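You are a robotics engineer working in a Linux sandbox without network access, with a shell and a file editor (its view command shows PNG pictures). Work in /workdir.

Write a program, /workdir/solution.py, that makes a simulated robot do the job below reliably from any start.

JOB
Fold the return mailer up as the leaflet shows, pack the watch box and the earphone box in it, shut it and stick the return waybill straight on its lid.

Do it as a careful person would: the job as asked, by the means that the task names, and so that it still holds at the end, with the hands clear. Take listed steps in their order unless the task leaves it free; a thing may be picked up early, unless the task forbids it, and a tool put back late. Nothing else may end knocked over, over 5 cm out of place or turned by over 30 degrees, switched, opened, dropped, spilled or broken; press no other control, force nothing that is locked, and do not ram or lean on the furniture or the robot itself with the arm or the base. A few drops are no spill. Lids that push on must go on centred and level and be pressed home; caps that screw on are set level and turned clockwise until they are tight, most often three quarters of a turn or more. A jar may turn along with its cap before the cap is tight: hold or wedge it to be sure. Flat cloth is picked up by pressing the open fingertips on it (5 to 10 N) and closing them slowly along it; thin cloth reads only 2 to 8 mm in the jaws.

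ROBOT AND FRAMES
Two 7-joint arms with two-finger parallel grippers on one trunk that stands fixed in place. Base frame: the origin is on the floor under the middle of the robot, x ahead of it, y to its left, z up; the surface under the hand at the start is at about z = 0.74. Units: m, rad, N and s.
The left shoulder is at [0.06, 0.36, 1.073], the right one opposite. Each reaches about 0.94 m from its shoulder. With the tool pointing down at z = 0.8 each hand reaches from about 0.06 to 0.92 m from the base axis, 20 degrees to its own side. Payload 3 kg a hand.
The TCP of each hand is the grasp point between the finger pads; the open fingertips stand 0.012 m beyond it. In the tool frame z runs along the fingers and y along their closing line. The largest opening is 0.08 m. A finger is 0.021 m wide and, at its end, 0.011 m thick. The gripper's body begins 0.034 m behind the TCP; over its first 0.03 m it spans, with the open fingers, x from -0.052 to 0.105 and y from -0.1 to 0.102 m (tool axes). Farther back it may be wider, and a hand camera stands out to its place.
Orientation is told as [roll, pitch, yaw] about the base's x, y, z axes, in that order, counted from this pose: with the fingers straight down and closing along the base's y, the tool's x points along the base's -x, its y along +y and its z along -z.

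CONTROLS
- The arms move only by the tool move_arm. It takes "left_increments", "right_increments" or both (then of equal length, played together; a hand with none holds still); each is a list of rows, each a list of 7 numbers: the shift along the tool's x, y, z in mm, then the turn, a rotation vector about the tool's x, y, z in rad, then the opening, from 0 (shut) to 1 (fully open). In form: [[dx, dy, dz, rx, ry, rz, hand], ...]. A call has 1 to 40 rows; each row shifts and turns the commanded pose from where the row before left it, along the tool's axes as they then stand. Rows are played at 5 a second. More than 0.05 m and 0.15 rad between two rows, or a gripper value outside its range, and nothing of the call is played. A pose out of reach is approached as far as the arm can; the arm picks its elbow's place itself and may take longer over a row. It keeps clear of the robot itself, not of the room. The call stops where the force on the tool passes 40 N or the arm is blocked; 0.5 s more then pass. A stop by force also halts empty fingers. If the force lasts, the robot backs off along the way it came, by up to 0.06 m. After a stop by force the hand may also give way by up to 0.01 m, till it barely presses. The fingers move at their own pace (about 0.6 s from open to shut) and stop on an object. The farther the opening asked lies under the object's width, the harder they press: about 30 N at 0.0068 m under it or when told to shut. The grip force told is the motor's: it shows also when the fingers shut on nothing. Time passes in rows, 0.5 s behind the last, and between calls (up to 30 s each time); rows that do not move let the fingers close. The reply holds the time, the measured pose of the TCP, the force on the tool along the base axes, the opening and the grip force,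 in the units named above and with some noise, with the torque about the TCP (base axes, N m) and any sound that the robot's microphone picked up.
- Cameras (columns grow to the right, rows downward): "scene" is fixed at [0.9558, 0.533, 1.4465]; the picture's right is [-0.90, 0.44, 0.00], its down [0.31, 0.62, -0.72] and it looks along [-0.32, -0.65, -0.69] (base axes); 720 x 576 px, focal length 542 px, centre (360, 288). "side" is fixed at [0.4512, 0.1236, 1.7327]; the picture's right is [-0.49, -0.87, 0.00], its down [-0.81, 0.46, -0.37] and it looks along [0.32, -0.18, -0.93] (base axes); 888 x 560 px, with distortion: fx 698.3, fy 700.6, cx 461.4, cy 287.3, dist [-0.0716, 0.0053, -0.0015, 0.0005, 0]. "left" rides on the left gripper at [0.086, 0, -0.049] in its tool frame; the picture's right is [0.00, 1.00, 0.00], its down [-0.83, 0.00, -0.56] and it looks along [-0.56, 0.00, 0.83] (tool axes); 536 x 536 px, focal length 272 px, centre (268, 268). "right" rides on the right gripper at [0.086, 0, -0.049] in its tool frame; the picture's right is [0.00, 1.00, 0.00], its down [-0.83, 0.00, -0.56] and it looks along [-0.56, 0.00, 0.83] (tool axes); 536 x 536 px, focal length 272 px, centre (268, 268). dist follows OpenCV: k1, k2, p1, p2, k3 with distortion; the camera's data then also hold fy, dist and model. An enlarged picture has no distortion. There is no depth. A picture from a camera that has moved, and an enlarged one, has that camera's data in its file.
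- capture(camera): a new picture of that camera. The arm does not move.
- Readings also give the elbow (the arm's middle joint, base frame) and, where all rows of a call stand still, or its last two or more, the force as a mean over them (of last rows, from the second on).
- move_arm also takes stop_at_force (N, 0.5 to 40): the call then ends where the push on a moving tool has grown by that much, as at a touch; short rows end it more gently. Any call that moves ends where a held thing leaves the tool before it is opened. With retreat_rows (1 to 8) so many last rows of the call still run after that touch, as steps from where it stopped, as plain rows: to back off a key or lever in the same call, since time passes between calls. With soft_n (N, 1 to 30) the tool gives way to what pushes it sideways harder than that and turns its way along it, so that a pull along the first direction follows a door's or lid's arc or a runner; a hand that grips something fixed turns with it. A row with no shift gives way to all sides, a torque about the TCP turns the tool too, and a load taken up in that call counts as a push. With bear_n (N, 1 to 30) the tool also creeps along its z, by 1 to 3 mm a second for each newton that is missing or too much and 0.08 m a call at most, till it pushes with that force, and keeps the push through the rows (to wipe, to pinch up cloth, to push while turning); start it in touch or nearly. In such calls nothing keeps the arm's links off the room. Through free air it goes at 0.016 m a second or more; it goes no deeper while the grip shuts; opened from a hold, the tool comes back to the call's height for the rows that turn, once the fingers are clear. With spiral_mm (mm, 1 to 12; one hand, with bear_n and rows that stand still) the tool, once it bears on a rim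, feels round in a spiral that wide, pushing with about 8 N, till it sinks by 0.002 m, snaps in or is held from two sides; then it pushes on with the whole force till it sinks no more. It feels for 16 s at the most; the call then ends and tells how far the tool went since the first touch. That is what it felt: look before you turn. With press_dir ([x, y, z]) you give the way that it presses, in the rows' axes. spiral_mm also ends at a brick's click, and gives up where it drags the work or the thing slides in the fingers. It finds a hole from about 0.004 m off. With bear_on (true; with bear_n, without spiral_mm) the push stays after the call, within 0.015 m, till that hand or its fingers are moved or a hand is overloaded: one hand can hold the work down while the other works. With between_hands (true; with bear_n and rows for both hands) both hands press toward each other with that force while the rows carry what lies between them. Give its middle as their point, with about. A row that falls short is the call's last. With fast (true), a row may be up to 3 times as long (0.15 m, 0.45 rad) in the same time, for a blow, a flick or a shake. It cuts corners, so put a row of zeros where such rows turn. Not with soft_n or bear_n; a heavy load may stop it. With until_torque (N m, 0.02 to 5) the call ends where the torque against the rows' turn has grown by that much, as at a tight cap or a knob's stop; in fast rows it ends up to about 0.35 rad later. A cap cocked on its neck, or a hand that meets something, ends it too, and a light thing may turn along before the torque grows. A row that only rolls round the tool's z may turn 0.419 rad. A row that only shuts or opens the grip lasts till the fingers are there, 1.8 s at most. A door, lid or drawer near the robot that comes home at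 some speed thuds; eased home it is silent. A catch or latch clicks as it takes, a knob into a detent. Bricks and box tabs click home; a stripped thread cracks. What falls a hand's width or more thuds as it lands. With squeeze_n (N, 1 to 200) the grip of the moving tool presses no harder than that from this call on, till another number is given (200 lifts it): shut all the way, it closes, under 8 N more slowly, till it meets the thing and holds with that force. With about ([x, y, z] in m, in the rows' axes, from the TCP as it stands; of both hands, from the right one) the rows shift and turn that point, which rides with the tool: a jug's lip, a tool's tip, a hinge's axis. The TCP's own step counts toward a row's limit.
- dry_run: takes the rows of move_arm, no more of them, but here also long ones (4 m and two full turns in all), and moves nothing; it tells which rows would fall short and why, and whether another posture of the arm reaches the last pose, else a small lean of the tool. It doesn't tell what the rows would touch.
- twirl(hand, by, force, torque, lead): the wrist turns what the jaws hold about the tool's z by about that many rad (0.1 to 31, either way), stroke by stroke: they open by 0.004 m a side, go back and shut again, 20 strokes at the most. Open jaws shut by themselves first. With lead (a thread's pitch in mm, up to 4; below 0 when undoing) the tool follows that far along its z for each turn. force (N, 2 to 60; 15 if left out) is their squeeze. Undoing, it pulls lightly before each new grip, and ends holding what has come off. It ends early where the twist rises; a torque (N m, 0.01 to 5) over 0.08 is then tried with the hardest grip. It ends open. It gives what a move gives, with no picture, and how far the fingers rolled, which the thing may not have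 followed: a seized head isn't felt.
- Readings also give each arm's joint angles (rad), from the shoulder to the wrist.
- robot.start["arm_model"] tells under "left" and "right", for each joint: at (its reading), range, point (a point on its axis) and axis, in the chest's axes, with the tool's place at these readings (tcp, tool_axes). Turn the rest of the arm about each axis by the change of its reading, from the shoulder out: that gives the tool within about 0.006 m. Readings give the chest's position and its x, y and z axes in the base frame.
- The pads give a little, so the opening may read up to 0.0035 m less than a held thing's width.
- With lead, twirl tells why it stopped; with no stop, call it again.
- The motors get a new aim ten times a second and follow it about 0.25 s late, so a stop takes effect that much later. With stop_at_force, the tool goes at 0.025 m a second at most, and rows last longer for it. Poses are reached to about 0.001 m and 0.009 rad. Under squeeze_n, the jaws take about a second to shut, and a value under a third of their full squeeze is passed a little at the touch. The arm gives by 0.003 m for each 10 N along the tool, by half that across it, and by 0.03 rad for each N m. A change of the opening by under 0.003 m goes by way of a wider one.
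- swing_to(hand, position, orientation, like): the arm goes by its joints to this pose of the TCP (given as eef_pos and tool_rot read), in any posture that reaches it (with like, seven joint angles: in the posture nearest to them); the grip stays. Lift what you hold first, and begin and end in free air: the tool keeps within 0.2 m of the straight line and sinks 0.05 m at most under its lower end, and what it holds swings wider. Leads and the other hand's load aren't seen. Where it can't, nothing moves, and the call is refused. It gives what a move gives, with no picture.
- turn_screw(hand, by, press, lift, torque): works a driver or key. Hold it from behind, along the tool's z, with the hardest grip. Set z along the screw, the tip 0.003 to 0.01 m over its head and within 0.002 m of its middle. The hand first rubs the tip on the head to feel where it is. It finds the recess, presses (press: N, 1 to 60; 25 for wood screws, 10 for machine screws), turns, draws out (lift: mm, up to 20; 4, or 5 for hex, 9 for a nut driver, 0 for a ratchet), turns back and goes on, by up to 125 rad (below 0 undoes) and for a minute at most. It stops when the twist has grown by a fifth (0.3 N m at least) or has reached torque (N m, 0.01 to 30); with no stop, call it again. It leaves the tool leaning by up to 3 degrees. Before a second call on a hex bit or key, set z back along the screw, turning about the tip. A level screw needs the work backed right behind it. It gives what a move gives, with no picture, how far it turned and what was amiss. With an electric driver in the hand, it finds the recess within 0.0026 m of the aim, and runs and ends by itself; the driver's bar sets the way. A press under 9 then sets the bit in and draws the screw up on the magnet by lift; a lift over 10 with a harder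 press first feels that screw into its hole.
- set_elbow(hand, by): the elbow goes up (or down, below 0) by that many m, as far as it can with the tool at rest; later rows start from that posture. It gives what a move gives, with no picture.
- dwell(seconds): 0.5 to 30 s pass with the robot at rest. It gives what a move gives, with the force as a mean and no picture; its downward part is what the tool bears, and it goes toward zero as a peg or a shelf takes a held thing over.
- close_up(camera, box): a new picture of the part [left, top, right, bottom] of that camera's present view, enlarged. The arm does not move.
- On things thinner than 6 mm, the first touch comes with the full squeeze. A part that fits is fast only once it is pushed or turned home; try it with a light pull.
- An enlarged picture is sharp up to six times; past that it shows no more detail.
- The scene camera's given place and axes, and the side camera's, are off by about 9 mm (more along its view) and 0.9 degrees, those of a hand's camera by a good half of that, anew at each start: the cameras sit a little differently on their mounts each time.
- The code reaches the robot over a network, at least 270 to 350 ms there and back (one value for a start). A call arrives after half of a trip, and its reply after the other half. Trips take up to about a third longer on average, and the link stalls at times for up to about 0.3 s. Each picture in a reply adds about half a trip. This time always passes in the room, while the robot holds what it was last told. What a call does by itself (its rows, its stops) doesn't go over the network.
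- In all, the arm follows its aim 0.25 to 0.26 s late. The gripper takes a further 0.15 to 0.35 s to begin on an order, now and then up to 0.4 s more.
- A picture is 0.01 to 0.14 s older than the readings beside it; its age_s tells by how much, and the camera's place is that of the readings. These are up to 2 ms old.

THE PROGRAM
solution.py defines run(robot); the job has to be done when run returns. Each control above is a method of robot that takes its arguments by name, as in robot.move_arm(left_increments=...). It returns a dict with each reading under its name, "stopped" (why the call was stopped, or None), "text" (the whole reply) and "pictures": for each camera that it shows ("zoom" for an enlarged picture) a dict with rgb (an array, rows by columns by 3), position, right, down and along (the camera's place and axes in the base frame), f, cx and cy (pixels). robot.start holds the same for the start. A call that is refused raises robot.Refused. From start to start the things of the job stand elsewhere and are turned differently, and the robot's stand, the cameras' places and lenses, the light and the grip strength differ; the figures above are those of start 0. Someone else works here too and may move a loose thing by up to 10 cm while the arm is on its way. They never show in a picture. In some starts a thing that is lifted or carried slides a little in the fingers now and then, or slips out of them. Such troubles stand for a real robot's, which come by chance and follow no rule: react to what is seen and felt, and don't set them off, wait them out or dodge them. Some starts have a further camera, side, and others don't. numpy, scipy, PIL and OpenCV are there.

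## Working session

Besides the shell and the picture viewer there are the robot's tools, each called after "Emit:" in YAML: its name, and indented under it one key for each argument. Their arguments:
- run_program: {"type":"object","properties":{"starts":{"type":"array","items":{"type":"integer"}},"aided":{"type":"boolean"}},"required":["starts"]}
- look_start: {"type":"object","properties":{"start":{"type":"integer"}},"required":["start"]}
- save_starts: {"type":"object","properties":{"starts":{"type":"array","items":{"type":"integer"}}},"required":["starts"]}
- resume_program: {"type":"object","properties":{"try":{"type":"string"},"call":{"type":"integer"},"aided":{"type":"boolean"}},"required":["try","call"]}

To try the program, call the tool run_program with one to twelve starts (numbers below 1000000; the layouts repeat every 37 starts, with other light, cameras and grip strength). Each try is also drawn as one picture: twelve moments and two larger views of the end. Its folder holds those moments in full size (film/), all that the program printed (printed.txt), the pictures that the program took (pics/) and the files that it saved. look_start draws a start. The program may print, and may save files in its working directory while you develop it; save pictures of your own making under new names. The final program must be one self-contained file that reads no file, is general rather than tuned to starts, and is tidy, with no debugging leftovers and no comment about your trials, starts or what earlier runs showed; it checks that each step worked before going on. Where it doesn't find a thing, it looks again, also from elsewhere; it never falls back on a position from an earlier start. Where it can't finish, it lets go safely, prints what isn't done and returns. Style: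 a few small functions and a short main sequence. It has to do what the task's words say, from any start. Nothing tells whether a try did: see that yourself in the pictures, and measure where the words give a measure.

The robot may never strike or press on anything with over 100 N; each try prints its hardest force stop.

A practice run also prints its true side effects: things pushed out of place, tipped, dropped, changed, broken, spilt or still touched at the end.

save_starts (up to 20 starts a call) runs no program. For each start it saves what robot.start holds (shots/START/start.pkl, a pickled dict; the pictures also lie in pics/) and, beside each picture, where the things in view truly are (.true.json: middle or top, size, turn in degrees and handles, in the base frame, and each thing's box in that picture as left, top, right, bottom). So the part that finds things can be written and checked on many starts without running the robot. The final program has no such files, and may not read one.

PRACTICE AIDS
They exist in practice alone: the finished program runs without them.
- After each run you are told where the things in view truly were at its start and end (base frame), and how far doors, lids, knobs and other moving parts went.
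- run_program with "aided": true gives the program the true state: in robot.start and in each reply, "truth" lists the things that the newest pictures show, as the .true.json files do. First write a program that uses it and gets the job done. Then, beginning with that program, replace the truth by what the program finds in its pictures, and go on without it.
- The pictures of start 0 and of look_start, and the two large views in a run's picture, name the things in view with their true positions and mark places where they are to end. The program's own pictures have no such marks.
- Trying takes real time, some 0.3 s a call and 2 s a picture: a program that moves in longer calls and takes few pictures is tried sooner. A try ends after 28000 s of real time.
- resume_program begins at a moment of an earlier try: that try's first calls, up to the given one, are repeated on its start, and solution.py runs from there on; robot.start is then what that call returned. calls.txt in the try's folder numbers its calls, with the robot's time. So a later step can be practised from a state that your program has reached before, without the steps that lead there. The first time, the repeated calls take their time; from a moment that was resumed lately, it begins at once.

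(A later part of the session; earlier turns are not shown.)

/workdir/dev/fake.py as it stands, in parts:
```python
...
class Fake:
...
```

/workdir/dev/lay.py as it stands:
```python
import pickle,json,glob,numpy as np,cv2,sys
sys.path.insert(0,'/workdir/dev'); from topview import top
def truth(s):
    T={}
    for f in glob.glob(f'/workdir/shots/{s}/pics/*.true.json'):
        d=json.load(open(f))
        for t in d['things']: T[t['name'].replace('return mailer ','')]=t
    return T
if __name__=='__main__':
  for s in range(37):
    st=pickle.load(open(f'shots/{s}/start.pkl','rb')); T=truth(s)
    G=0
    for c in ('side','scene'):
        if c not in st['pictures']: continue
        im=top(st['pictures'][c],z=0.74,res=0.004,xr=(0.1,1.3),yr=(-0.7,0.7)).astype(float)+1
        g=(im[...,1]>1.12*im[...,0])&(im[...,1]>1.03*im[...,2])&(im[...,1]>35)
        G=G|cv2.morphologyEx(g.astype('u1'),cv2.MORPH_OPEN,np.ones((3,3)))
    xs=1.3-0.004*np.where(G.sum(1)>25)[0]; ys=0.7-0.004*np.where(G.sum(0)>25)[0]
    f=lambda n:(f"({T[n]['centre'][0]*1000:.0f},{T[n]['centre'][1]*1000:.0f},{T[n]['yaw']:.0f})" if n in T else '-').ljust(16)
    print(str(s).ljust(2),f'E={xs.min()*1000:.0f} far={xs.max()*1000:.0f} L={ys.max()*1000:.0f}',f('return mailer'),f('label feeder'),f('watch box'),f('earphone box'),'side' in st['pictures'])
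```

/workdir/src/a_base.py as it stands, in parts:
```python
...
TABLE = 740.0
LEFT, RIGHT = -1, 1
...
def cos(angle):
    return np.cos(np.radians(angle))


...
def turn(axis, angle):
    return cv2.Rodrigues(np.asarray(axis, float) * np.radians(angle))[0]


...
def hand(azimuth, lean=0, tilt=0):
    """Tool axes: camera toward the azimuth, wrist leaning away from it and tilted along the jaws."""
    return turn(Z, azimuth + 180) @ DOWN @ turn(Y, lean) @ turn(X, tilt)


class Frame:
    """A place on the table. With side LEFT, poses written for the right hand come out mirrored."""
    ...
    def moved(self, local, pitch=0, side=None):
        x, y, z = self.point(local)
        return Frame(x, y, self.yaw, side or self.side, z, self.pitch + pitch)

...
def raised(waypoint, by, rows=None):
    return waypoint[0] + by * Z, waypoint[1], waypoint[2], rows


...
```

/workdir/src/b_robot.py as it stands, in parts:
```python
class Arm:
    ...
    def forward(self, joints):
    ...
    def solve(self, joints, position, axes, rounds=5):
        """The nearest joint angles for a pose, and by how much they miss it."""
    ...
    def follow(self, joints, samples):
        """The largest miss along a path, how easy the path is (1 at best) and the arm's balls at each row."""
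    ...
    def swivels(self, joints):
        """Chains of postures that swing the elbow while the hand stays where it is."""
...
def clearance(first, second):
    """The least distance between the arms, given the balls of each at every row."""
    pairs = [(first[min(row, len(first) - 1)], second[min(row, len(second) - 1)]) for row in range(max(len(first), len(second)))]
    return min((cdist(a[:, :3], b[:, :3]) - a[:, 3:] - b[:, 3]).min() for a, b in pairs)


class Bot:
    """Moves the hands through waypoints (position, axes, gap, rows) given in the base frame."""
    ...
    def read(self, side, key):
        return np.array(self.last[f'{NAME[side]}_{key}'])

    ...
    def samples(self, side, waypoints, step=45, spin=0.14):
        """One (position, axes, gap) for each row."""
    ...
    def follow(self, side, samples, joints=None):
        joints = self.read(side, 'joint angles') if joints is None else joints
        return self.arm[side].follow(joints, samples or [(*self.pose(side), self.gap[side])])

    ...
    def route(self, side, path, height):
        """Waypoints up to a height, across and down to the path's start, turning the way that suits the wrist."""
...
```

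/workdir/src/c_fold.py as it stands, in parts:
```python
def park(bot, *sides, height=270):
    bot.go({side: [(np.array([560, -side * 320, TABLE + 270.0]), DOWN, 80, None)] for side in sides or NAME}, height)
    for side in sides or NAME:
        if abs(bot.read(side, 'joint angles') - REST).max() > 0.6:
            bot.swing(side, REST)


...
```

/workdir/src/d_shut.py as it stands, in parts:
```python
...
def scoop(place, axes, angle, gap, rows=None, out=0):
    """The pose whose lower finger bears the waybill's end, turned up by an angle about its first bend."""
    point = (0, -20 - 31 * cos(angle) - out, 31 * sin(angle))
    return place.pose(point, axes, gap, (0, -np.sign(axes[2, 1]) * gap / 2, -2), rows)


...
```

```bash
cd /workdir; cat dev/fake.py dev/chk.py dev/lab.py dev/g.py; python3 dev/lay.py; cat /tmp/t.py
```

```text
import sys,pickle,json,numpy as np,cv2,traceback
sys.path.insert(0,'/workdir'); import solution as S
from scipy.spatial.transform import Rotation as Rot
BALL=['body']*16+['neck']*4+['block']*2+['cam']*3+(['finger']*3+['plug'])*2+['wrist','wristB','linkA','linkB','linkC','linkD','linkE','fore','fore','flange','elbow','upper']
class Fake:
    class Refused(Exception): pass
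    def __init__(s,start=17,verbose=True):
        st=pickle.load(open(f'/workdir/shots/{start}/start.pkl','rb')); st.pop('truth',None); s.start=st; s.v=verbose
        s.arm={h:S.Arm(st,h) for h in S.NAME}; s.q={h:np.array(st[S.NAME[h]+'_joint angles']) for h in S.NAME}
        s.c={h:s.arm[h].forward(s.q[h])[:2] for h in S.NAME}; s.g={h:80 for h in S.NAME}; s.t=0; s.log=[]; s.worst=(9,999); s.start=dict(st,**s.reply())
    def reply(s):
        r={'stopped':None,'text':'heard: click, click','time':s.t,'pictures':s.start['pictures']}
        for h,n in S.NAME.items():
            p,R=s.c[h]; r.update({n+'_eef_pos':p/1000,n+'_tool_rot':Rot.from_matrix(R@S.DOWN.T).as_euler('xyz'),n+'_joint angles':s.q[h],n+'_grip_width':max(s.g[h],2.5)/1000,n+'_contact_force':np.zeros(3)})
        return r
    def move_arm(s,**k):
        rows={h:k[n+'_increments'] for h,n in S.NAME.items() if n+'_increments' in k}; room=(9,); cl=999; fast=0; who=0
        for i in range(len(next(iter(rows.values())))):
            for h,rr in rows.items():
                r=np.array(rr[i]); assert np.linalg.norm(r[:3])<=50 and np.linalg.norm(r[3:6])<=.15,r
                p,R=s.c[h]; s.c[h]=(p+R@r[:3],R@cv2.Rodrigues(r[3:6])[0]); s.g[h]=r[6]*80
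                q,e=s.arm[h].solve(s.q[h],*s.c[h]); fast=max(fast,abs(q-s.q[h]).max()); s.q[h]=q; L=s.arm[h].limits; d=np.minimum(q-L[:,0],L[:,1]-q); room=min(room,(round(float(d.min()),2),S.NAME[h][0]+str(d.argmin()+1)))
            a,b=[s.arm[h].balls(s.q[h],s.g[h]) for h in S.NAME]; D=np.linalg.norm(a[:,None,:3]-b[None,:,:3],axis=2)-a[:,None,3]-b[None,:,3]; who=(divmod(int(D.argmin()),len(b)) if D.min()<cl else who); cl=min(cl,D.min()); s.t+=.2; s.log.append(({h:(*s.c[h],s.g[h]/80) for h in S.NAME},where()))
        s.t+=.85; s.worst=(min(s.worst[0],room[0]),min(s.worst[1],cl))
        if s.v and (room[0]<.15 or cl<45 or fast>.35 or s.v>1): print(f'{s.t:.0f}s',where(),'room',room,'clear',round(cl),[BALL[i] for i in who],'fast',round(fast,2),np.round(s.q[-1],1).tolist(),np.round(s.q[1],1).tolist())
        return s.reply()
    def dwell(s,seconds): s.t+=seconds+.3; return s.reply()
    def swing_to(s,hand,position,orientation,like):
        h=1 if hand=='right' else -1; s.c[h]=(np.array(position)*1000,Rot.from_euler('xyz',orientation).as_matrix()@S.DOWN); s.q[h],e=s.arm[h].solve(np.array(like),*s.c[h],30); s.t+=2.5; s.v and print('  swing',hand,where(),s.q[h].round(1).tolist()); return s.reply()
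def where(e=None):
    F=traceback.extract_stack() if e is None else traceback.extract_tb(e.__traceback__)
    return '>'.join(f'{f.name}:{f.lineno}' for f in F if 'solution' in f.filename and f.name not in('move','go','main','run','visit','arrange','swing'))
def trial(fn,verbose=True,start=17):
    R=Fake(start,verbose); b=S.Bot(R)
    try: fn(b); ok='ok'
    except S.Trouble as e: ok=f'TROUBLE {e} {where(e)} {LASTR[0]} {np.round(R.q[-1],1).tolist()} {np.round(R.q[1],1).tolist()}'
    print(ok,f'{R.t:.0f}s',np.round(R.worst,2).tolist()); return R
_reh=S.Bot.rehearse; LASTR=[None]
def _rehearse(s,plan): r=_reh(s,plan); LASTR[0]=np.round(r,2).tolist(); return r
S.Bot.rehearse=_rehearse
# offline: travel moves against the card
exec(open('/workdir/dev/g.py').read())
import inspect
exec(open('/workdir/dev/states.py').read())
_go=S.Bot.go; _move=S.Bot.move; CUR=[None]; COUNT={}
def go(bot,paths,height=170):
    fr=[f for f in inspect.stack() if 'solution' in f.filename and f.function not in('visit','go')][0]
    key=id(fr.frame),fr.function
    if COUNT.get('k')!=key: COUNT.update(k=key,n=0,keep=fr.frame)
    n=COUNT['n']; COUNT['n']+=1; loc=fr.frame.f_locals
    CUR[0]=(fr.function,n,loc.get('frame'),loc.get('side'))
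    _go(bot,paths,height); CUR[0]=None
def move(bot,paths,step=45,spin=0.14,**k):
    if CUR[0] and (CUR[0][0],CUR[0][1]) in STATES:
        fn,n,frame,side=CUR[0]; As=STATES[fn,n]
        if side==LEFT: As=[{({'L':'R','R':'L'}.get(k[0],k[0])+k[1:]):v for k,v in A.items()} for A in As]
        C=cloud(As); frame=frame.on(RIGHT)
        for h,p in paths.items():
            r=[(fast((frame.local(P),frame.axes.T@R,g),C),i) for i,(P,R,g) in enumerate(bot.samples(h,p))]
            if min(r)[0][0]<12: print('  CARD',fn,n,S.NAME[h],min(r),'of',len(r))
    _move(bot,paths,step,spin,**k)
S.Bot.go=go; S.Bot.move=move
R=trial(S.main,int(sys.argv[1]) if len(sys.argv)>1 else 0)
import sys; sys.path.insert(0,'/workdir/dev')
from fake import *
from solution import *
import glob
def truth(n):
    T={}
    for f in glob.glob(f'/workdir/shots/{n}/pics/*.true.json'):
        for t in json.load(open(f))['things']: T[t['name']]=t
    return T
if __name__=='__main__':
  zs=set()
  for n in range(37):
    T=truth(n); zs.add((T['return mailer']['centre'][2],T.get('return waybill',{'centre':[0,0,0]})['centre'][2]))
  print(zs); print(truth(17)['return waybill'])
  for n in (17,0,1,7,9,14,16,20,21,27,34,31):
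    t=truth(n)['return waybill']; F=Frame(t['centre'][0]*1000,t['centre'][1]*1000,t['yaw']); out=[]
    for e in (35,45,55,65):
      for az in (0,180):
        R=Fake(n,False); b=S.Bot(R); A=hand(az,0,(90-e)*(1 if az==0 else -1))
        w=F.pose((0,-37,75),A,30)
        assert (F.axes.T@w[1])[1,2]>0
        try:
            park(b,RIGHT); b.go({RIGHT:[raised(w,40),w,raised(w,100)]},150); ease=b.rehearse({RIGHT:b.samples(RIGHT,[w,raised(w,100)])})[1]; out.append(f'{ease:.1f}')
        except Trouble: out.append(' - ')
    print(n,F.origin.round(),F.yaw,out)
import sys; sys.path.insert(0,'/workdir/dev')
from fake import *
from solution import *
def mirror(P): return [(-x,y) for x,y in P][::-1]
def sym(P): return P+mirror(P)
PAN={'base':(None,None,None,sym([(103.3,-61.5),(103.3,61.5)])),
 'front':('base',(0,-61.5),(-1,0),sym([(100,-124.4),(100,-61.5)])),
 'back':('base',(0,61.5),(1,0),sym([(100,61.5),(100,124.4)])),
 'lid':('back',(0,124.4),(1,0),sym([(92,124.4),(92,244.5)])),
 'tuck':('lid',(0,244.5),(1,0),sym([(87.5,244.5),(87.5,280),(81,295),(66,302)]))}
ear=[(100,64.5),(153,64.5),(157,68.5),(157,106.5),(132,120),(100,122.5)]
for n,par,x,P in (('bear','back',100,ear),('fear','front',100,[(x,-y) for x,y in ear][::-1]),
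   ('wing','lid',92,[(92,127),(100,128),(110,133),(118,139),(128,151),(137,164),(146,177.5),(146,218.5),(92,238)]),
   ('outer','base',103.3,[(103.3,-63.5),(166.3,-63.5),(166.3,63.5),(103.3,63.5)]),
   ('top','outer',166.3,[(166.3,-59.3),(173.1,-59.3),(173.1,59.3),(166.3,59.3)]),
   ('inner','top',173.1,[(173.1,-59.3),(234,-56.3),(234,56.3),(173.1,59.3)])):
    for s,k in ((1,'R'),(-1,'L')):
        PAN[k+n]=(par if par in PAN else k+par,(s*x,0),(0,-s),P if s>0 else mirror(P))
def panels(A):
    T={}
    for n,(par,piv,ax,P) in PAN.items():
        if par is None: T[n]=(np.eye(3),np.array([0,0,1.5+A.get('z',0)])); continue
        R,t=T[par]; Q=S.turn([*ax,0],A.get(n,A.get(n[1:],0))); p=np.array([*piv,0])
        T[n]=(R@Q,t+R@(p-Q@p))
    return T
def box(x,y,z,d=5):
    g=[np.linspace(a,b,int(abs(b-a)/d)+2) for a,b in (x,y,z)]
    P=np.array(np.meshgrid(*g,indexing='ij')).reshape(3,-1).T
    m=np.zeros(len(P),bool)
    for i in range(3): m|=(P[:,i]==g[i][0])|(P[:,i]==g[i][-1])
    return P[m]
def hand_parts(g):
    o={}; w=g/2
    for s,k in ((1,'f+'),(-1,'f-')):
        o[k]=np.array([(x,s*(w+t),z) for z in np.linspace(12,-34,17) for x in (-10,-5,0,5,10) for t in (0,11+max(0,-z+2)*15/36)])
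    o['body']=np.vstack([box((-19,19),(-100,100),(-34,-100)),box((-31,31),(-100,100),(-62,-95))])
    o['block']=box((-52,-28),(-20,20),(-40,-85)); o['cam']=np.vstack([box((76,108),(-20,20),(-40,-76)),box((30,80),(-8,8),(-68,-92))])
    o['wrist']=np.array([(50*np.cos(a),50*np.sin(a),z) for a in np.arange(0,6.28,.15) for z in range(-290,-105,8)])
    return o
def pdist(P,T,n):
    R,t=T[n]; L=(P-t)@R; V=np.array(PAN[n][3],float); E=np.roll(V,-1,0)-V
    D=L[:,None,:2]-V; u=np.clip((D*E).sum(2)/(E*E).sum(1),0,1)
    d=np.linalg.norm(D-u[...,None]*E,axis=2).min(1); ins=((E[:,0]*D[...,1]-E[:,1]*D[...,0])>=0).all(1)
    return np.hypot(np.where(ins,0,d),np.maximum(abs(L[:,2])-1.5,0))

class F0(S.Frame):
    def __init__(s,side=RIGHT): S.Frame.__init__(s,0,0,0,side,0)
M0=F0()
def L0(): return F0(LEFT)
def placed(w): return {k:w[0]+P@w[1].T for k,P in hand_parts(w[2]).items()}
def clear(w,A,lim=8):
    T=panels(A); out=[]
    for k,P in placed(w).items():
        for n in PAN:
            d=pdist(P,T,n).min()
            if d<(lim if k[0]!='f' else 3): out.append(f'{k}/{n}:{d:.0f}')
        if P[:,2].min()<lim and k[0]!='f' or P[:,2].min()<1: out.append(f'{k}/table:{P[:,2].min():.0f}')
    return ' '.join(out)
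def hgap(a,b):
    from scipy.spatial import cKDTree
    return cKDTree(np.vstack(list(placed(a).values()))).query(np.vstack(list(placed(b).values())))[0].min()
def draw(frames,sc=0.9):
    rows=[]
    for view in (((1,0,0),(0,0,1)),((1,0,0),(0,1,0)),((0,1,0),(0,0,1))):
        ims=[]; U=np.array(view,float)
        for ws,A in frames:
            im=np.full((300,460,3),255,'u1'); c=np.array([230,280 if view[1][2] else 170]); f=lambda P:(c+sc*(P@U.T)*[1,-1]).astype(int)
            for w in ws:
                for k,P in placed(w).items():
                    col={'cam':(0,0,0),'block':(200,0,0),'body':(170,170,170),'wrist':(215,215,215)}.get(k,(0,150,0))
                    cv2.polylines(im,[cv2.convexHull(f(P))],True,col,1)
            for n,(R,t) in panels(A).items():
                cv2.polylines(im,[f(np.array([[*p,0] for p in PAN[n][3]])@R.T+t)],True,(0,90,200),1)
            ims.append(im)
        rows.append(np.hstack(ims))
    cv2.imwrite('/tmp/m.png',np.vstack(rows))
def gaps(w,As,skip=()):
    best=(999,'')
    P=placed(w)
    for A in As:
        T=panels(A)
        for k,Q in P.items():
            best=min(best,(Q[:,2].min()-3,k+'/table'))
            for n in PAN:
                if n[0]=='L' or (k[0],n) in skip or (k,n) in skip: continue
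                best=min(best,(pdist(Q[::2] if len(Q)>400 else Q,T,n).min(),k+'/'+n))
    return best
def search(f,x0,sig,lo,hi,n=250,seed=0):
    rng=np.random.default_rng(seed); x=np.array(x0,float); v=f(x)
    for i in range(n):
        y=np.clip(x+rng.normal(size=len(x))*sig*(1-i/n*.85)*(rng.random(len(x))<.6),lo,hi); u=f(y)
        if u[0]>v[0]: x,v=y,u
    return x.round(),v
def _samp(n,d=5):
    V=np.array(PAN[n][3],float); lo,hi=V.min(0),V.max(0); E=np.roll(V,-1,0)-V
    G=np.array(np.meshgrid(np.arange(lo[0],hi[0],2*d),np.arange(lo[1],hi[1],2*d))).reshape(2,-1).T
    G=G[[cv2.pointPolygonTest(V.astype('f4'),(float(a),float(b)),False)>0 for a,b in G]]
    B=np.vstack([v+np.linspace(0,1,int(np.linalg.norm(e)/d)+2)[:,None]*e for v,e in zip(V,E)])
    P=np.vstack([G,B]); return np.c_[P,np.zeros(len(P))]
SAMP={n:_samp(n) for n in PAN}
def cloud(As,drop=''):
    P,N=[],[]
    for A in As:
        for n,(R,t) in panels(A).items():
            if n[0] in drop: continue
            P.append(SAMP[n]@R.T+t); N+=[n]*len(P[-1])
    return np.vstack(P),np.array(N)
def boxes(g):
    w=g/2; B={'body':((-19,-102,-100),(19,102,-34)),'body2':((-31,-102,-95),(31,102,-62)),'block':((-52,-20,-85),(-28,20,-40)),'cam':((76,-20,-76),(108,20,-40)),'arm':((30,-8,-92),(80,8,-68)),'wrist':((-45,-45,-300),(45,45,-105))}
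    for s,k in ((1,'f+'),(-1,'f-')):
        for j,(z0,z1,t) in enumerate(((-2,12,11),(-18,-2,18),(-34,-18,25))): B[k+str(j)]=((-10.5,min(s*w,s*(w+t)),z0),(10.5,max(s*w,s*(w+t)),z1))
    return B
def fast(w,C,skip=(),extra=None):
    P,N=C; L=(P-w[0])@w[1]; best=(999,'')
    for k,(lo,hi) in boxes(w[2]).items():
        lo,hi=np.array(lo),np.array(hi); q=abs(L-(lo+hi)/2)-(hi-lo)/2
        d=np.linalg.norm(np.maximum(q,0),axis=1)+np.minimum(q.max(1),0)-1.5
        for a,n in skip:
            if k.startswith(a): d[N==n]=999
        i=d.argmin(); best=min(best,(round(float(d[i]),1),k+'/'+N[i]))
        z=w[0][2]+w[1][2]@((lo+hi)/2)-abs(w[1][2])@((hi-lo)/2); best=min(best,(round(float(z),1)-3,k+'/table'))
    return best
0  E=460 far=1176 L=340 (680,-90,127)    (776,-402,-79)   (600,166,156)    (859,243,-158)   True
1  E=356 far=1096 L=484 (477,107,-94)    (541,-292,-57)   (553,363,151)    (801,320,-166)   True
2  E=264 far=984 L=392 (473,23,-97)     -                (385,329,9)      (608,309,-155)   True
3  E=388 far=1084 L=440 (565,59,-114)    (658,-273,-113)  (533,363,18)     (752,315,99)     True
4  E=384 far=1092 L=436 (499,21,-70)     (508,-279,-89)   (459,367,-58)    (705,338,96)     True
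5  E=272 far=992 L=364 (462,-39,-56)    -                (392,245,0)      (608,276,-66)    True
6  E=356 far=1056 L=240 (508,-125,-117)  (540,-481,-108)  (621,160,-16)    (773,1,39)       True
7  E=320 far=1024 L=228 (508,-102,-126)  (459,-497,-123)  (426,156,-12)    (737,133,-135)   True
8  E=380 far=1088 L=288 (493,-69,-84)    (526,-439,-123)  (542,225,176)    (746,151,-129)   True
9  E=424 far=1136 L=256 (570,-94,-114)   (699,-445,-53)   (533,163,2)      (805,52,159)     True
10 E=380 far=1096 L=348 (539,-48,-109)   -                (529,264,16)     (706,189,-89)    True
11 E=284 far=992 L=284 (449,-95,-87)    (512,-404,-69)   (397,199,-148)   (679,141,-178)   True
12 E=328 far=1056 L=392 (497,3,-125)     (536,-328,-82)   (404,278,76)     (697,276,123)    True
13 E=336 far=1040 L=352 (466,-21,-108)   (471,-385,-58)   (486,256,-174)   (708,173,-6)     True
14 E=328 far=1028 L=248 (467,-160,-78)   (631,-406,-108)  (510,178,9)      (661,112,-177)   True
15 E=288 far=1032 L=400 (480,16,-106)    (638,-306,-107)  (405,319,-52)    (705,181,102)    True
16 E=368 far=1072 L=384 (551,-19,-69)    (515,-334,-97)   (432,280,-87)    (663,326,-19)    True
17 E=304 far=1052 L=340 (496,-49,-85)    (547,-357,-88)   (570,255,-16)    (752,164,-120)   True
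18 E=396 far=1104 L=340 (496,-78,-78)    (712,-354,-96)   (576,244,-14)    (766,207,-161)   True
19 E=424 far=1116 L=340 (583,-59,-79)    (653,-391,-126)  (546,245,-171)   (714,194,11)     True
20 E=304 far=1040 L=440 (484,57,-98)     (439,-283,-75)   (465,345,0)      (648,263,-157)   True
21 E=432 far=1128 L=444 (557,44,-90)     (741,-237,-80)   (499,354,91)     (827,243,-148)   True
22 E=888 far=1044 L=428 (570,57,-88)     -                (580,360,-90)    (729,338,105)    True
23 E=324 far=1020 L=288 (517,-110,-79)   (674,-434,-69)   (453,195,3)      (598,172,109)    True
24 E=432 far=1160 L=440 (577,38,-70)     (609,-297,-71)   (590,356,2)      (733,341,-106)   True
25 E=308 far=1040 L=340 (468,-38,-116)   -                (502,283,-7)     (681,139,-157)   True
26 E=384 far=1104 L=224 (500,-155,-108)  -                (720,77,139)     (466,127,113)    True
27 E=308 far=1044 L=348 (437,-61,-91)    (467,-401,-56)   (523,268,73)     (721,178,-1)     True
28 E=328 far=1036 L=412 (474,11,-96)     (566,-351,-92)   (450,300,34)     (764,292,-32)    True
29 E=432 far=1144 L=296 (532,-60,-93)    -                (548,223,19)     (749,187,8)      True
30 E=296 far=1040 L=292 (452,-113,-69)   (628,-407,-66)   (490,206,11)     (669,168,-124)   True
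31 E=384 far=1120 L=268 (525,-177,-60)   (570,-499,-99)   (497,168,172)    (758,137,50)     True
32 E=276 far=988 L=288 (431,-61,-110)   (533,-425,-74)   (681,118,169)    (645,223,8)      True
33 E=328 far=1032 L=392 (506,8,-109)     (611,-291,-75)   (530,298,-14)    (684,279,142)    True
34 E=280 far=988 L=320 (414,-26,-120)   (434,-366,-100)  (412,250,174)    (700,208,-99)    True
35 E=444 far=1004 L=216 (608,-71,-123)   -                (520,157,90)     (750,181,14)     True
36 E=328 far=1020 L=300 (475,-79,-95)    (516,-444,-104)  (448,201,17)     (770,131,-93)    True
import sys; sys.path.insert(0,'/workdir/dev')
from lab import *
from multiprocessing import Pool
def one(n):
    T=truth(n)
    if 'return waybill' not in T: return n,'-'
    t=T['return waybill']; F=Frame(t['centre'][0]*1000,t['centre'][1]*1000,t['yaw']); m=T['return mailer']['centre']; out=[]
    B=Frame(np.clip(m[0]*1000,470,550),m[1]*1000,-90)
    for side,az,e in ((1,0,55),(1,180,55),(-1,0,55),(-1,180,55)):
        R=Fake(n,False); b=S.Bot(R); E=[]; mv=b.move
        def move(paths,*a,**k):
            E.append(b.rehearse({s:b.samples(s,p) for s,p in paths.items()})[1]); mv(paths,*a,**k)
        try:
            park(b); b.move=move; peel_waybill(b,side,F,hand(az,0,(90-e)*cos(az)),e); k=len(E); lay_waybill(b,side,B,az if side>0 else 180-az,e); park(b); out.append(f'{min(E[:k]):5.1f}/{min(E[k:]):4.1f} {R.t:3.0f}s')
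        except Trouble: out.append('      -        ')
    return n,F.origin[:2].round(),F.yaw,out
for r in Pool(2).imap(one,range(37)): print(*r)
```

```bash
cd /workdir; cat runs/053_start17/printed.txt | cut -c1-260; tail -30 runs/053_start17/calls.txt | cut -c1-160
```

```text
510s held | back=88 front=89 Lfrontear=90 Linner=98 Louter=90 Lwalltop=81 Rbackear=90 Rinner=99 Rwing=103 Router=90 Rwalltop=80 | M [508. -68.   1.] -89.0 0  | FL [ 0.  -0.1  0. ] FR [-0.1  0.1  0.5] w 80.1 2.5 
527s wing flat | front=88 Lbackear=90 Lfrontear=90 Linner=98 Lwing=172 Lwalltop=81 lid=-2 Rinner=99 Router=90 Rwalltop=80 tuckflap=47 | M [509. -69.   1.] -89.0 0  | FL [-1.9  2.   0.4] FR [ 1.8 -2.5  0.1] w 5.9 2.5 
533s wing | back=87 front=88 Lbackear=90 Lfrontear=90 Lwing=101 Louter=90 Lwalltop=81 Rbackear=90 Rinner=99 Router=90 Rwalltop=80 | M [508. -68.   1.] -89.0 0  | FL [-0.4  1.8 -0.4] FR [-0.2  0.   0.1] w 61.2 2.5 
541s parked | back=87 Lwing=101 Rbackear=90 Rinner=99 Rwing=100 Router=90 Rwalltop=80 tuckflap=47 | M [508. -68.   0.] -89.0 0  | FL [-1.   0.   0.4] FR [-0.1  0.4  0.8] w 80.0 80.2 
553s caught | back=88 Lbackear=90 Linner=98 Lwing=101 Lwalltop=81 lid=8 Rbackear=90 Rinner=99 Rwing=100 Rwalltop=80 tuckflap=49 | M [508. -68.   0.] -89.0 0  | FL [-0.1  0.1  0.2] FR [ 0.6 -0.3  0.4] w 80.0 43.0 
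558s bent 85 | back=88 Lbackear=90 Linner=98 Lwing=101 Lwalltop=81 lid=10 Rbackear=90 Rinner=99 Rwing=100 Rwalltop=80 tuckflap=81 | M [508. -68.   0.] -89.0 0  | FL [-0.1  0.2  0.1] FR [-0.2  0.8  3.3] w 80.0 47.6 
562s bent | back=89 front=88 Lbackear=90 Linner=98 Lwing=101 Lwalltop=81 lid=10 Rbackear=90 Rwing=100 Rwalltop=80 tuckflap=110 | M [508. -68.   0.] -89.0 0  | FL [-0.  -0.1 -0. ] FR [ 0.  -0.2  4.2] w 80.0 44.5 
567s led 55 | back=91 front=88 Lfrontear=90 Linner=98 Lwing=101 Lwalltop=81 lid=51 Rinner=99 Rwing=100 Rwalltop=80 tuckflap=114 | M [507. -69.   0.] -89.0 0  | FL [-0.  -0.3 -0.1] FR [-0.5 -0.8  3.3] w 80.0 44.1 
570s entered | back=91 front=88 Lfrontear=90 Linner=98 Lwing=101 Lwalltop=81 lid=68 Rinner=99 Rwing=100 Rwalltop=80 tuckflap=112 | M [509. -68.   0.] -89.0 0  | FL [-0.2 -0.2  0.1] FR [-1.5 -0.8  3.3] w 80.0 44.1 
574s 80 | back=91 front=86 Lfrontear=90 Linner=98 Lwing=101 Lwalltop=81 lid=79 Rinner=99 Rwing=100 Rwalltop=80 tuckflap=97 | M [507. -68.   0.] -89.0 0  | FL [-0.3 -0.   0. ] FR [1.6 1.1 2.4] w 80.0 79.8 
578s home | back=91 front=86 Lfrontear=90 Linner=98 Lwing=101 Lwalltop=81 lid=91 Rinner=99 Rwing=100 Rwalltop=80 tuckflap=88 | M [507. -68.   0.] -89.0 0  | FL [-0.   0.1  0.2] FR [-2.3 -1.5  6.8] w 80.0 79.0 
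581s shut | front=86 Lfrontear=90 Linner=98 Lwing=101 Lwalltop=81 lid=91 Rinner=99 Rwing=100 Router=90 Rwalltop=80 tuckflap=88 | M [507. -68.   0.] -89.0 0  | FL [-0.3 -0.1 -0.4] FR [ 0.1  0.7 -1.5] w 80.0 79.8 
586s end | back=91 lid=91 Rbackear=90 Rinner=99 Rwing=100 Router=90 Rwalltop=80 | M [507. -68.   0.] -89.0 0  | FL [-0.5 -0.7 -0.3] FR [0.5 0.9 0. ] w 80.0 79.8 
608s pinched | Rbackear=90 Rfrontear=90 Rinner=99 Router=90 Rwalltop=80 | M [507. -68.   0.] -89.0 0  | FL [-0.1  0.4  0.1] FR [12.3  1.4 16.3] w 80.0 0.6 
   label [ -0.3 -10.2  29. ] 0.0 58 tcp [ -0.1 -36.1  22.6]
613s peeled | Rbackear=90 Rfrontear=90 Rinner=99 Rwing=100 Router=90 Rwalltop=80 | M [507. -68.   0.] -89.0 0  | FL [ 0.1  0.1 -0.3] FR [-0.5 -0.2  0.1] w 80.0 0.6 
   label [  0.7 -41.2 148. ] 0.0 61 tcp [ -0.3 -64.4 186.8]
False
625s touch | back=91 front=86 Linner=98 Lwing=101 Louter=90 Lwalltop=81 lid=91 Rinner=99 Rwing=100 Rwalltop=80 tuckflap=88 | M [507. -68.   0.] -89.0 0  | FL [ 0.2  0.2 -0. ] FR [-0.2 -0.1 -0. ] w 80.0 0.4 
   label [ 0.5 25.5 48. ] 0.0 61 tcp [-1.   3.8 86.5]
630s laid | back=91 front=86 Lfrontear=90 Linner=98 Lwing=101 Lwalltop=81 lid=91 Rinner=99 Rwing=100 Rwalltop=80 tuckflap=88 | M [506. -66.   0.] -89.0 0  | FL [ 0.2 -0.1  0.1] FR [-0.1  0.2  0.2] w 80.0 0.4 
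   label [ 1.   0.5 11. ] 0.0 3 tcp [ -0.4 -39.8  20.3]
TROUBLE the arms cannot make this move ['main:709', 'lay_waybill:637', 'wrapped:681', 'move:216']
630s  | back=91 front=86 Lfrontear=90 Linner=98 Lwing=101 Lwalltop=81 lid=91 Rinner=99 Rwing=100 Rwalltop=80 tuckflap=88 | M [506. -66.   0.] -89.0 0  | FL [ 0.2 -0.1  0.1] FR [-0.1  0.2  0.2] w 80.0 0.4 
151 562.1 s move_arm
152 567.0 s move_arm
153 567.3 s close_up
154 567.8 s close_up
155 570.5 s move_arm
156 574.4 s move_arm
157 578.5 s move_arm
158 580.8 s move_arm
159 581.1 s close_up
160 581.6 s close_up
161 586.4 s move_arm
162 586.7 s close_up
163 587.2 s close_up
164 590.2 s swing_to
165 591.8 s swing_to
166 593.4 s swing_to
167 594.7 s swing_to
168 596.3 s swing_to
169 600.9 s move_arm
170 607.9 s move_arm
171 608.2 s close_up
172 613.4 s move_arm
173 613.7 s close_up
174 618.5 s move_arm
175 621.4 s swing_to
176 622.4 s swing_to
177 625.3 s move_arm
178 625.6 s close_up
179 630.5 s move_arm
180 630.8 s close_up
```

```bash
cd /workdir; cat > /tmp/t2.py <<'E'
import sys; sys.path.insert(0,'/workdir/dev')
from lab import *
from multiprocessing import Pool
LB={2:(398,-351,-68),5:(412,-412,-96),7:(432,-480,-123),34:(403,-361,-100),13:(445,-370,-58),20:(408,-291,-75),21:(710,-243,-80),0:(744,-408,-79),17:(513,-392,-77),19:(627,-410,-126),9:(673,-426,-53),31:(538,-504,-99),'lid':(510,-70,-90),'lid2':(550,-70,-90),'lid3':(470,-70,-90)}
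def one(n):
    F=Frame(*LB[n]).moved((0,0,75)); R=Fake(17,False); b=S.Bot(R); park(b); out=[]
    for az,lean in product((0,180),(0,20,35)):
        A=hand(az,0,35*cos(az))@turn(Y,lean)
        path=[raised(scoop(F,A,0,36,out=25),30),scoop(F,A,-10,36,3,25),scoop(F,A,55,0,6),scoop(F.moved((0,-25,50)),A,55,0,3),scoop(F.moved((0,-25,170)),A,55,0,3)]
        way=b.route(RIGHT,path,130); smp=b.samples(RIGHT,way+path[1:]); e0=b.follow(RIGHT,smp)[1]
        q=b.read(RIGHT,'joint angles'); e1=max(b.follow(RIGHT,smp,c[-1])[1] for c in b.arm[RIGHT].swivels(q)[::2])
        out.append(f'{e0:5.1f}/{e1:4.1f}')
    return n,LB[n],*out
for r in Pool(2).imap(one,LB): print(*r,sep='\t')
E
time python3 /tmp/t2.py
```

```text
2	(398, -351, -68)	-28.3/-1.9	 -4.1/-7.3	-25.6/-78.2	 -4.0/-59.3	 -9.8/-9.8	  0.1/ 0.3
5	(412, -412, -96)	-18.8/-2.0	-42.3/-42.3	-26.6/-17.6	-11.9/-5.3	-11.6/-1.8	-15.6/-3.2
7	(432, -480, -123)	-17.6/-1.6	  0.0/ 0.2	  0.6/ 0.8	-16.3/-1.7	 -1.2/-7.8	-20.7/-1.8
34	(403, -361, -100)	 -1.7/-7.7	-40.3/-27.0	-11.1/-1.5	 -2.1/-20.9	 -4.3/-70.3	-23.8/-3.7
13	(445, -370, -58)	-17.0/ 0.0	 -9.3/-5.9	 -0.5/-0.2	 -7.5/ 0.1	  0.6/ 0.8	  1.0/ 1.0
20	(408, -291, -75)	-13.2/-1.8	-14.6/-45.2	-32.9/-20.9	 -9.8/-6.4	-12.1/-1.9	-15.8/-5.1
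21	(710, -243, -80)	 -2.1/ 0.1	  0.8/ 1.0	  1.0/ 1.0	 -1.9/ 0.1	  0.6/ 1.0	  1.0/ 1.0
0	(744, -408, -79)	 -1.1/ 0.4	 -0.3/ 0.5	  1.0/ 1.0	 -0.3/ 1.0	  1.0/ 1.0	  1.0/ 1.0
17	(513, -392, -77)	-21.0/ 0.2	 -2.1/ 0.5	  0.7/ 0.7	 -0.0/ 0.5	  1.0/ 1.0	  1.0/ 1.0
19	(627, -410, -126)	  0.7/ 0.9	  1.0/ 1.0	  1.0/ 1.0	  0.7/ 0.9	 -1.0/ 0.2	  0.3/ 0.5
9	(673, -426, -53)	 -0.3/ 0.4	 -1.3/ 0.3	 -2.7/ 0.3	  1.0/ 1.0	  1.0/ 1.0	  1.0/ 1.0
31	(538, -504, -99)	-20.0/ 0.3	  0.6/ 0.7	  1.0/ 1.0	 -0.5/ 0.3	  1.0/ 1.0	  1.0/ 1.0
lid	(510, -70, -90)	  1.0/ 0.8	  1.0/ 1.0	  1.0/ 1.0	  1.0/ 0.8	 -0.7/-0.3	  0.3/ 0.2
lid2	(550, -70, -90)	  0.9/ 0.8	  1.0/ 1.0	  1.0/ 1.0	  0.9/ 0.8	 -1.0/-0.4	  0.4/ 0.4
lid3	(470, -70, -90)	  1.0/ 1.0	  1.0/ 1.0	  1.0/ 1.0	  1.0/ 1.0	 -1.0/-0.3	  0.0/ 0.3
real	1m3.741s
user	1m56.620s
sys	0m0.455s
```

```bash
cd /workdir; cat > /tmp/t2.py <<'E'
import sys; sys.path.insert(0,'/workdir/dev')
from lab import *
from multiprocessing import Pool
LB={2:(398,-351,-68),5:(412,-412,-96),7:(432,-480,-123),34:(403,-361,-100),13:(445,-370,-58),20:(408,-291,-75),'lid':(510,-70,-90)}
def best(b,side,path):
    arm=b.arm[side]; b.aim[side]=path[0][:2]; smp=b.samples(side,path); out=[(-9,None)]
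    for j1,j5,j7 in product((-1,0,1),(-2.2,-1,1,2.2),(-2.5,-.8,.9)):
        q,e=arm.solve(np.array([j1,-.2,-j1,2.3,j5,.9,j7]),*smp[0][:2],40)
        if e>1: continue
        el=arm.forward(q)[2][3]
        if el[2]<TABLE+330 or el[1]*side>-130: continue
        m,ease,balls=arm.follow(q,smp); cl=clearance(balls,b.follow(-side,None)[2]); out.append((min(ease,(cl-15)/35),q))
    return max(out,key=lambda o:o[0])
def one(n):
    F=Frame(*LB[n]).moved((0,0,75)); R=Fake(17,False); b=S.Bot(R); park(b); out=[]
    for side,az,lean in [(1,az,l) for az in (0,180) for l in (20,35,50)]+[(-1,az,l) for az in (0,180) for l in (0,)]+[(-1,0,30)]:
        A=hand(az,0,35*cos(az))@turn(Y,lean); a0=dict(b.aim)
        path=[raised(scoop(F,A,0,36,out=25),80),scoop(F,A,-10,36,3,25),scoop(F,A,55,0,3),scoop(F.moved((0,-25,50)),A,55,0,3),scoop(F.moved((0,-25,170)),A,55,0,3)]
        e,q=best(b,side,path); b.aim=a0
        out.append(f'{e:4.1f}')
    return n,LB[n],*out
for r in Pool(2).imap(one,LB): print(*r,sep='\t')
E
time python3 /tmp/t2.py
```

```text
2	(398, -351, -68)	-4.5	-4.1	-9.0	-8.6	 0.4	 1.0	-9.0	-9.0	-9.0
5	(412, -412, -96)	-2.1	-9.0	 0.0	-1.6	-2.1	 0.3	-9.0	-9.0	-9.0
7	(432, -480, -123)	 0.2	 0.8	 1.0	-1.1	-1.1	-1.6	-9.0	-9.0	-9.0
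34	(403, -361, -100)	-9.0	-9.0	 0.6	-1.4	-1.6	-2.1	-9.0	-9.0	 0.8
13	(445, -370, -58)	-1.2	-0.2	-0.1	 0.9	 1.0	 1.0	-9.0	-9.0	-9.0
20	(408, -291, -75)	-1.7	-2.0	-0.5	-1.7	-4.3	 0.4	-9.0	-9.0	 1.0
lid	(510, -70, -90)	 1.0	 1.0	 1.0	 0.1	 0.4	 1.0	 1.0	 1.0	 0.0
real	0m47.584s
user	1m22.146s
sys	0m0.265s
```

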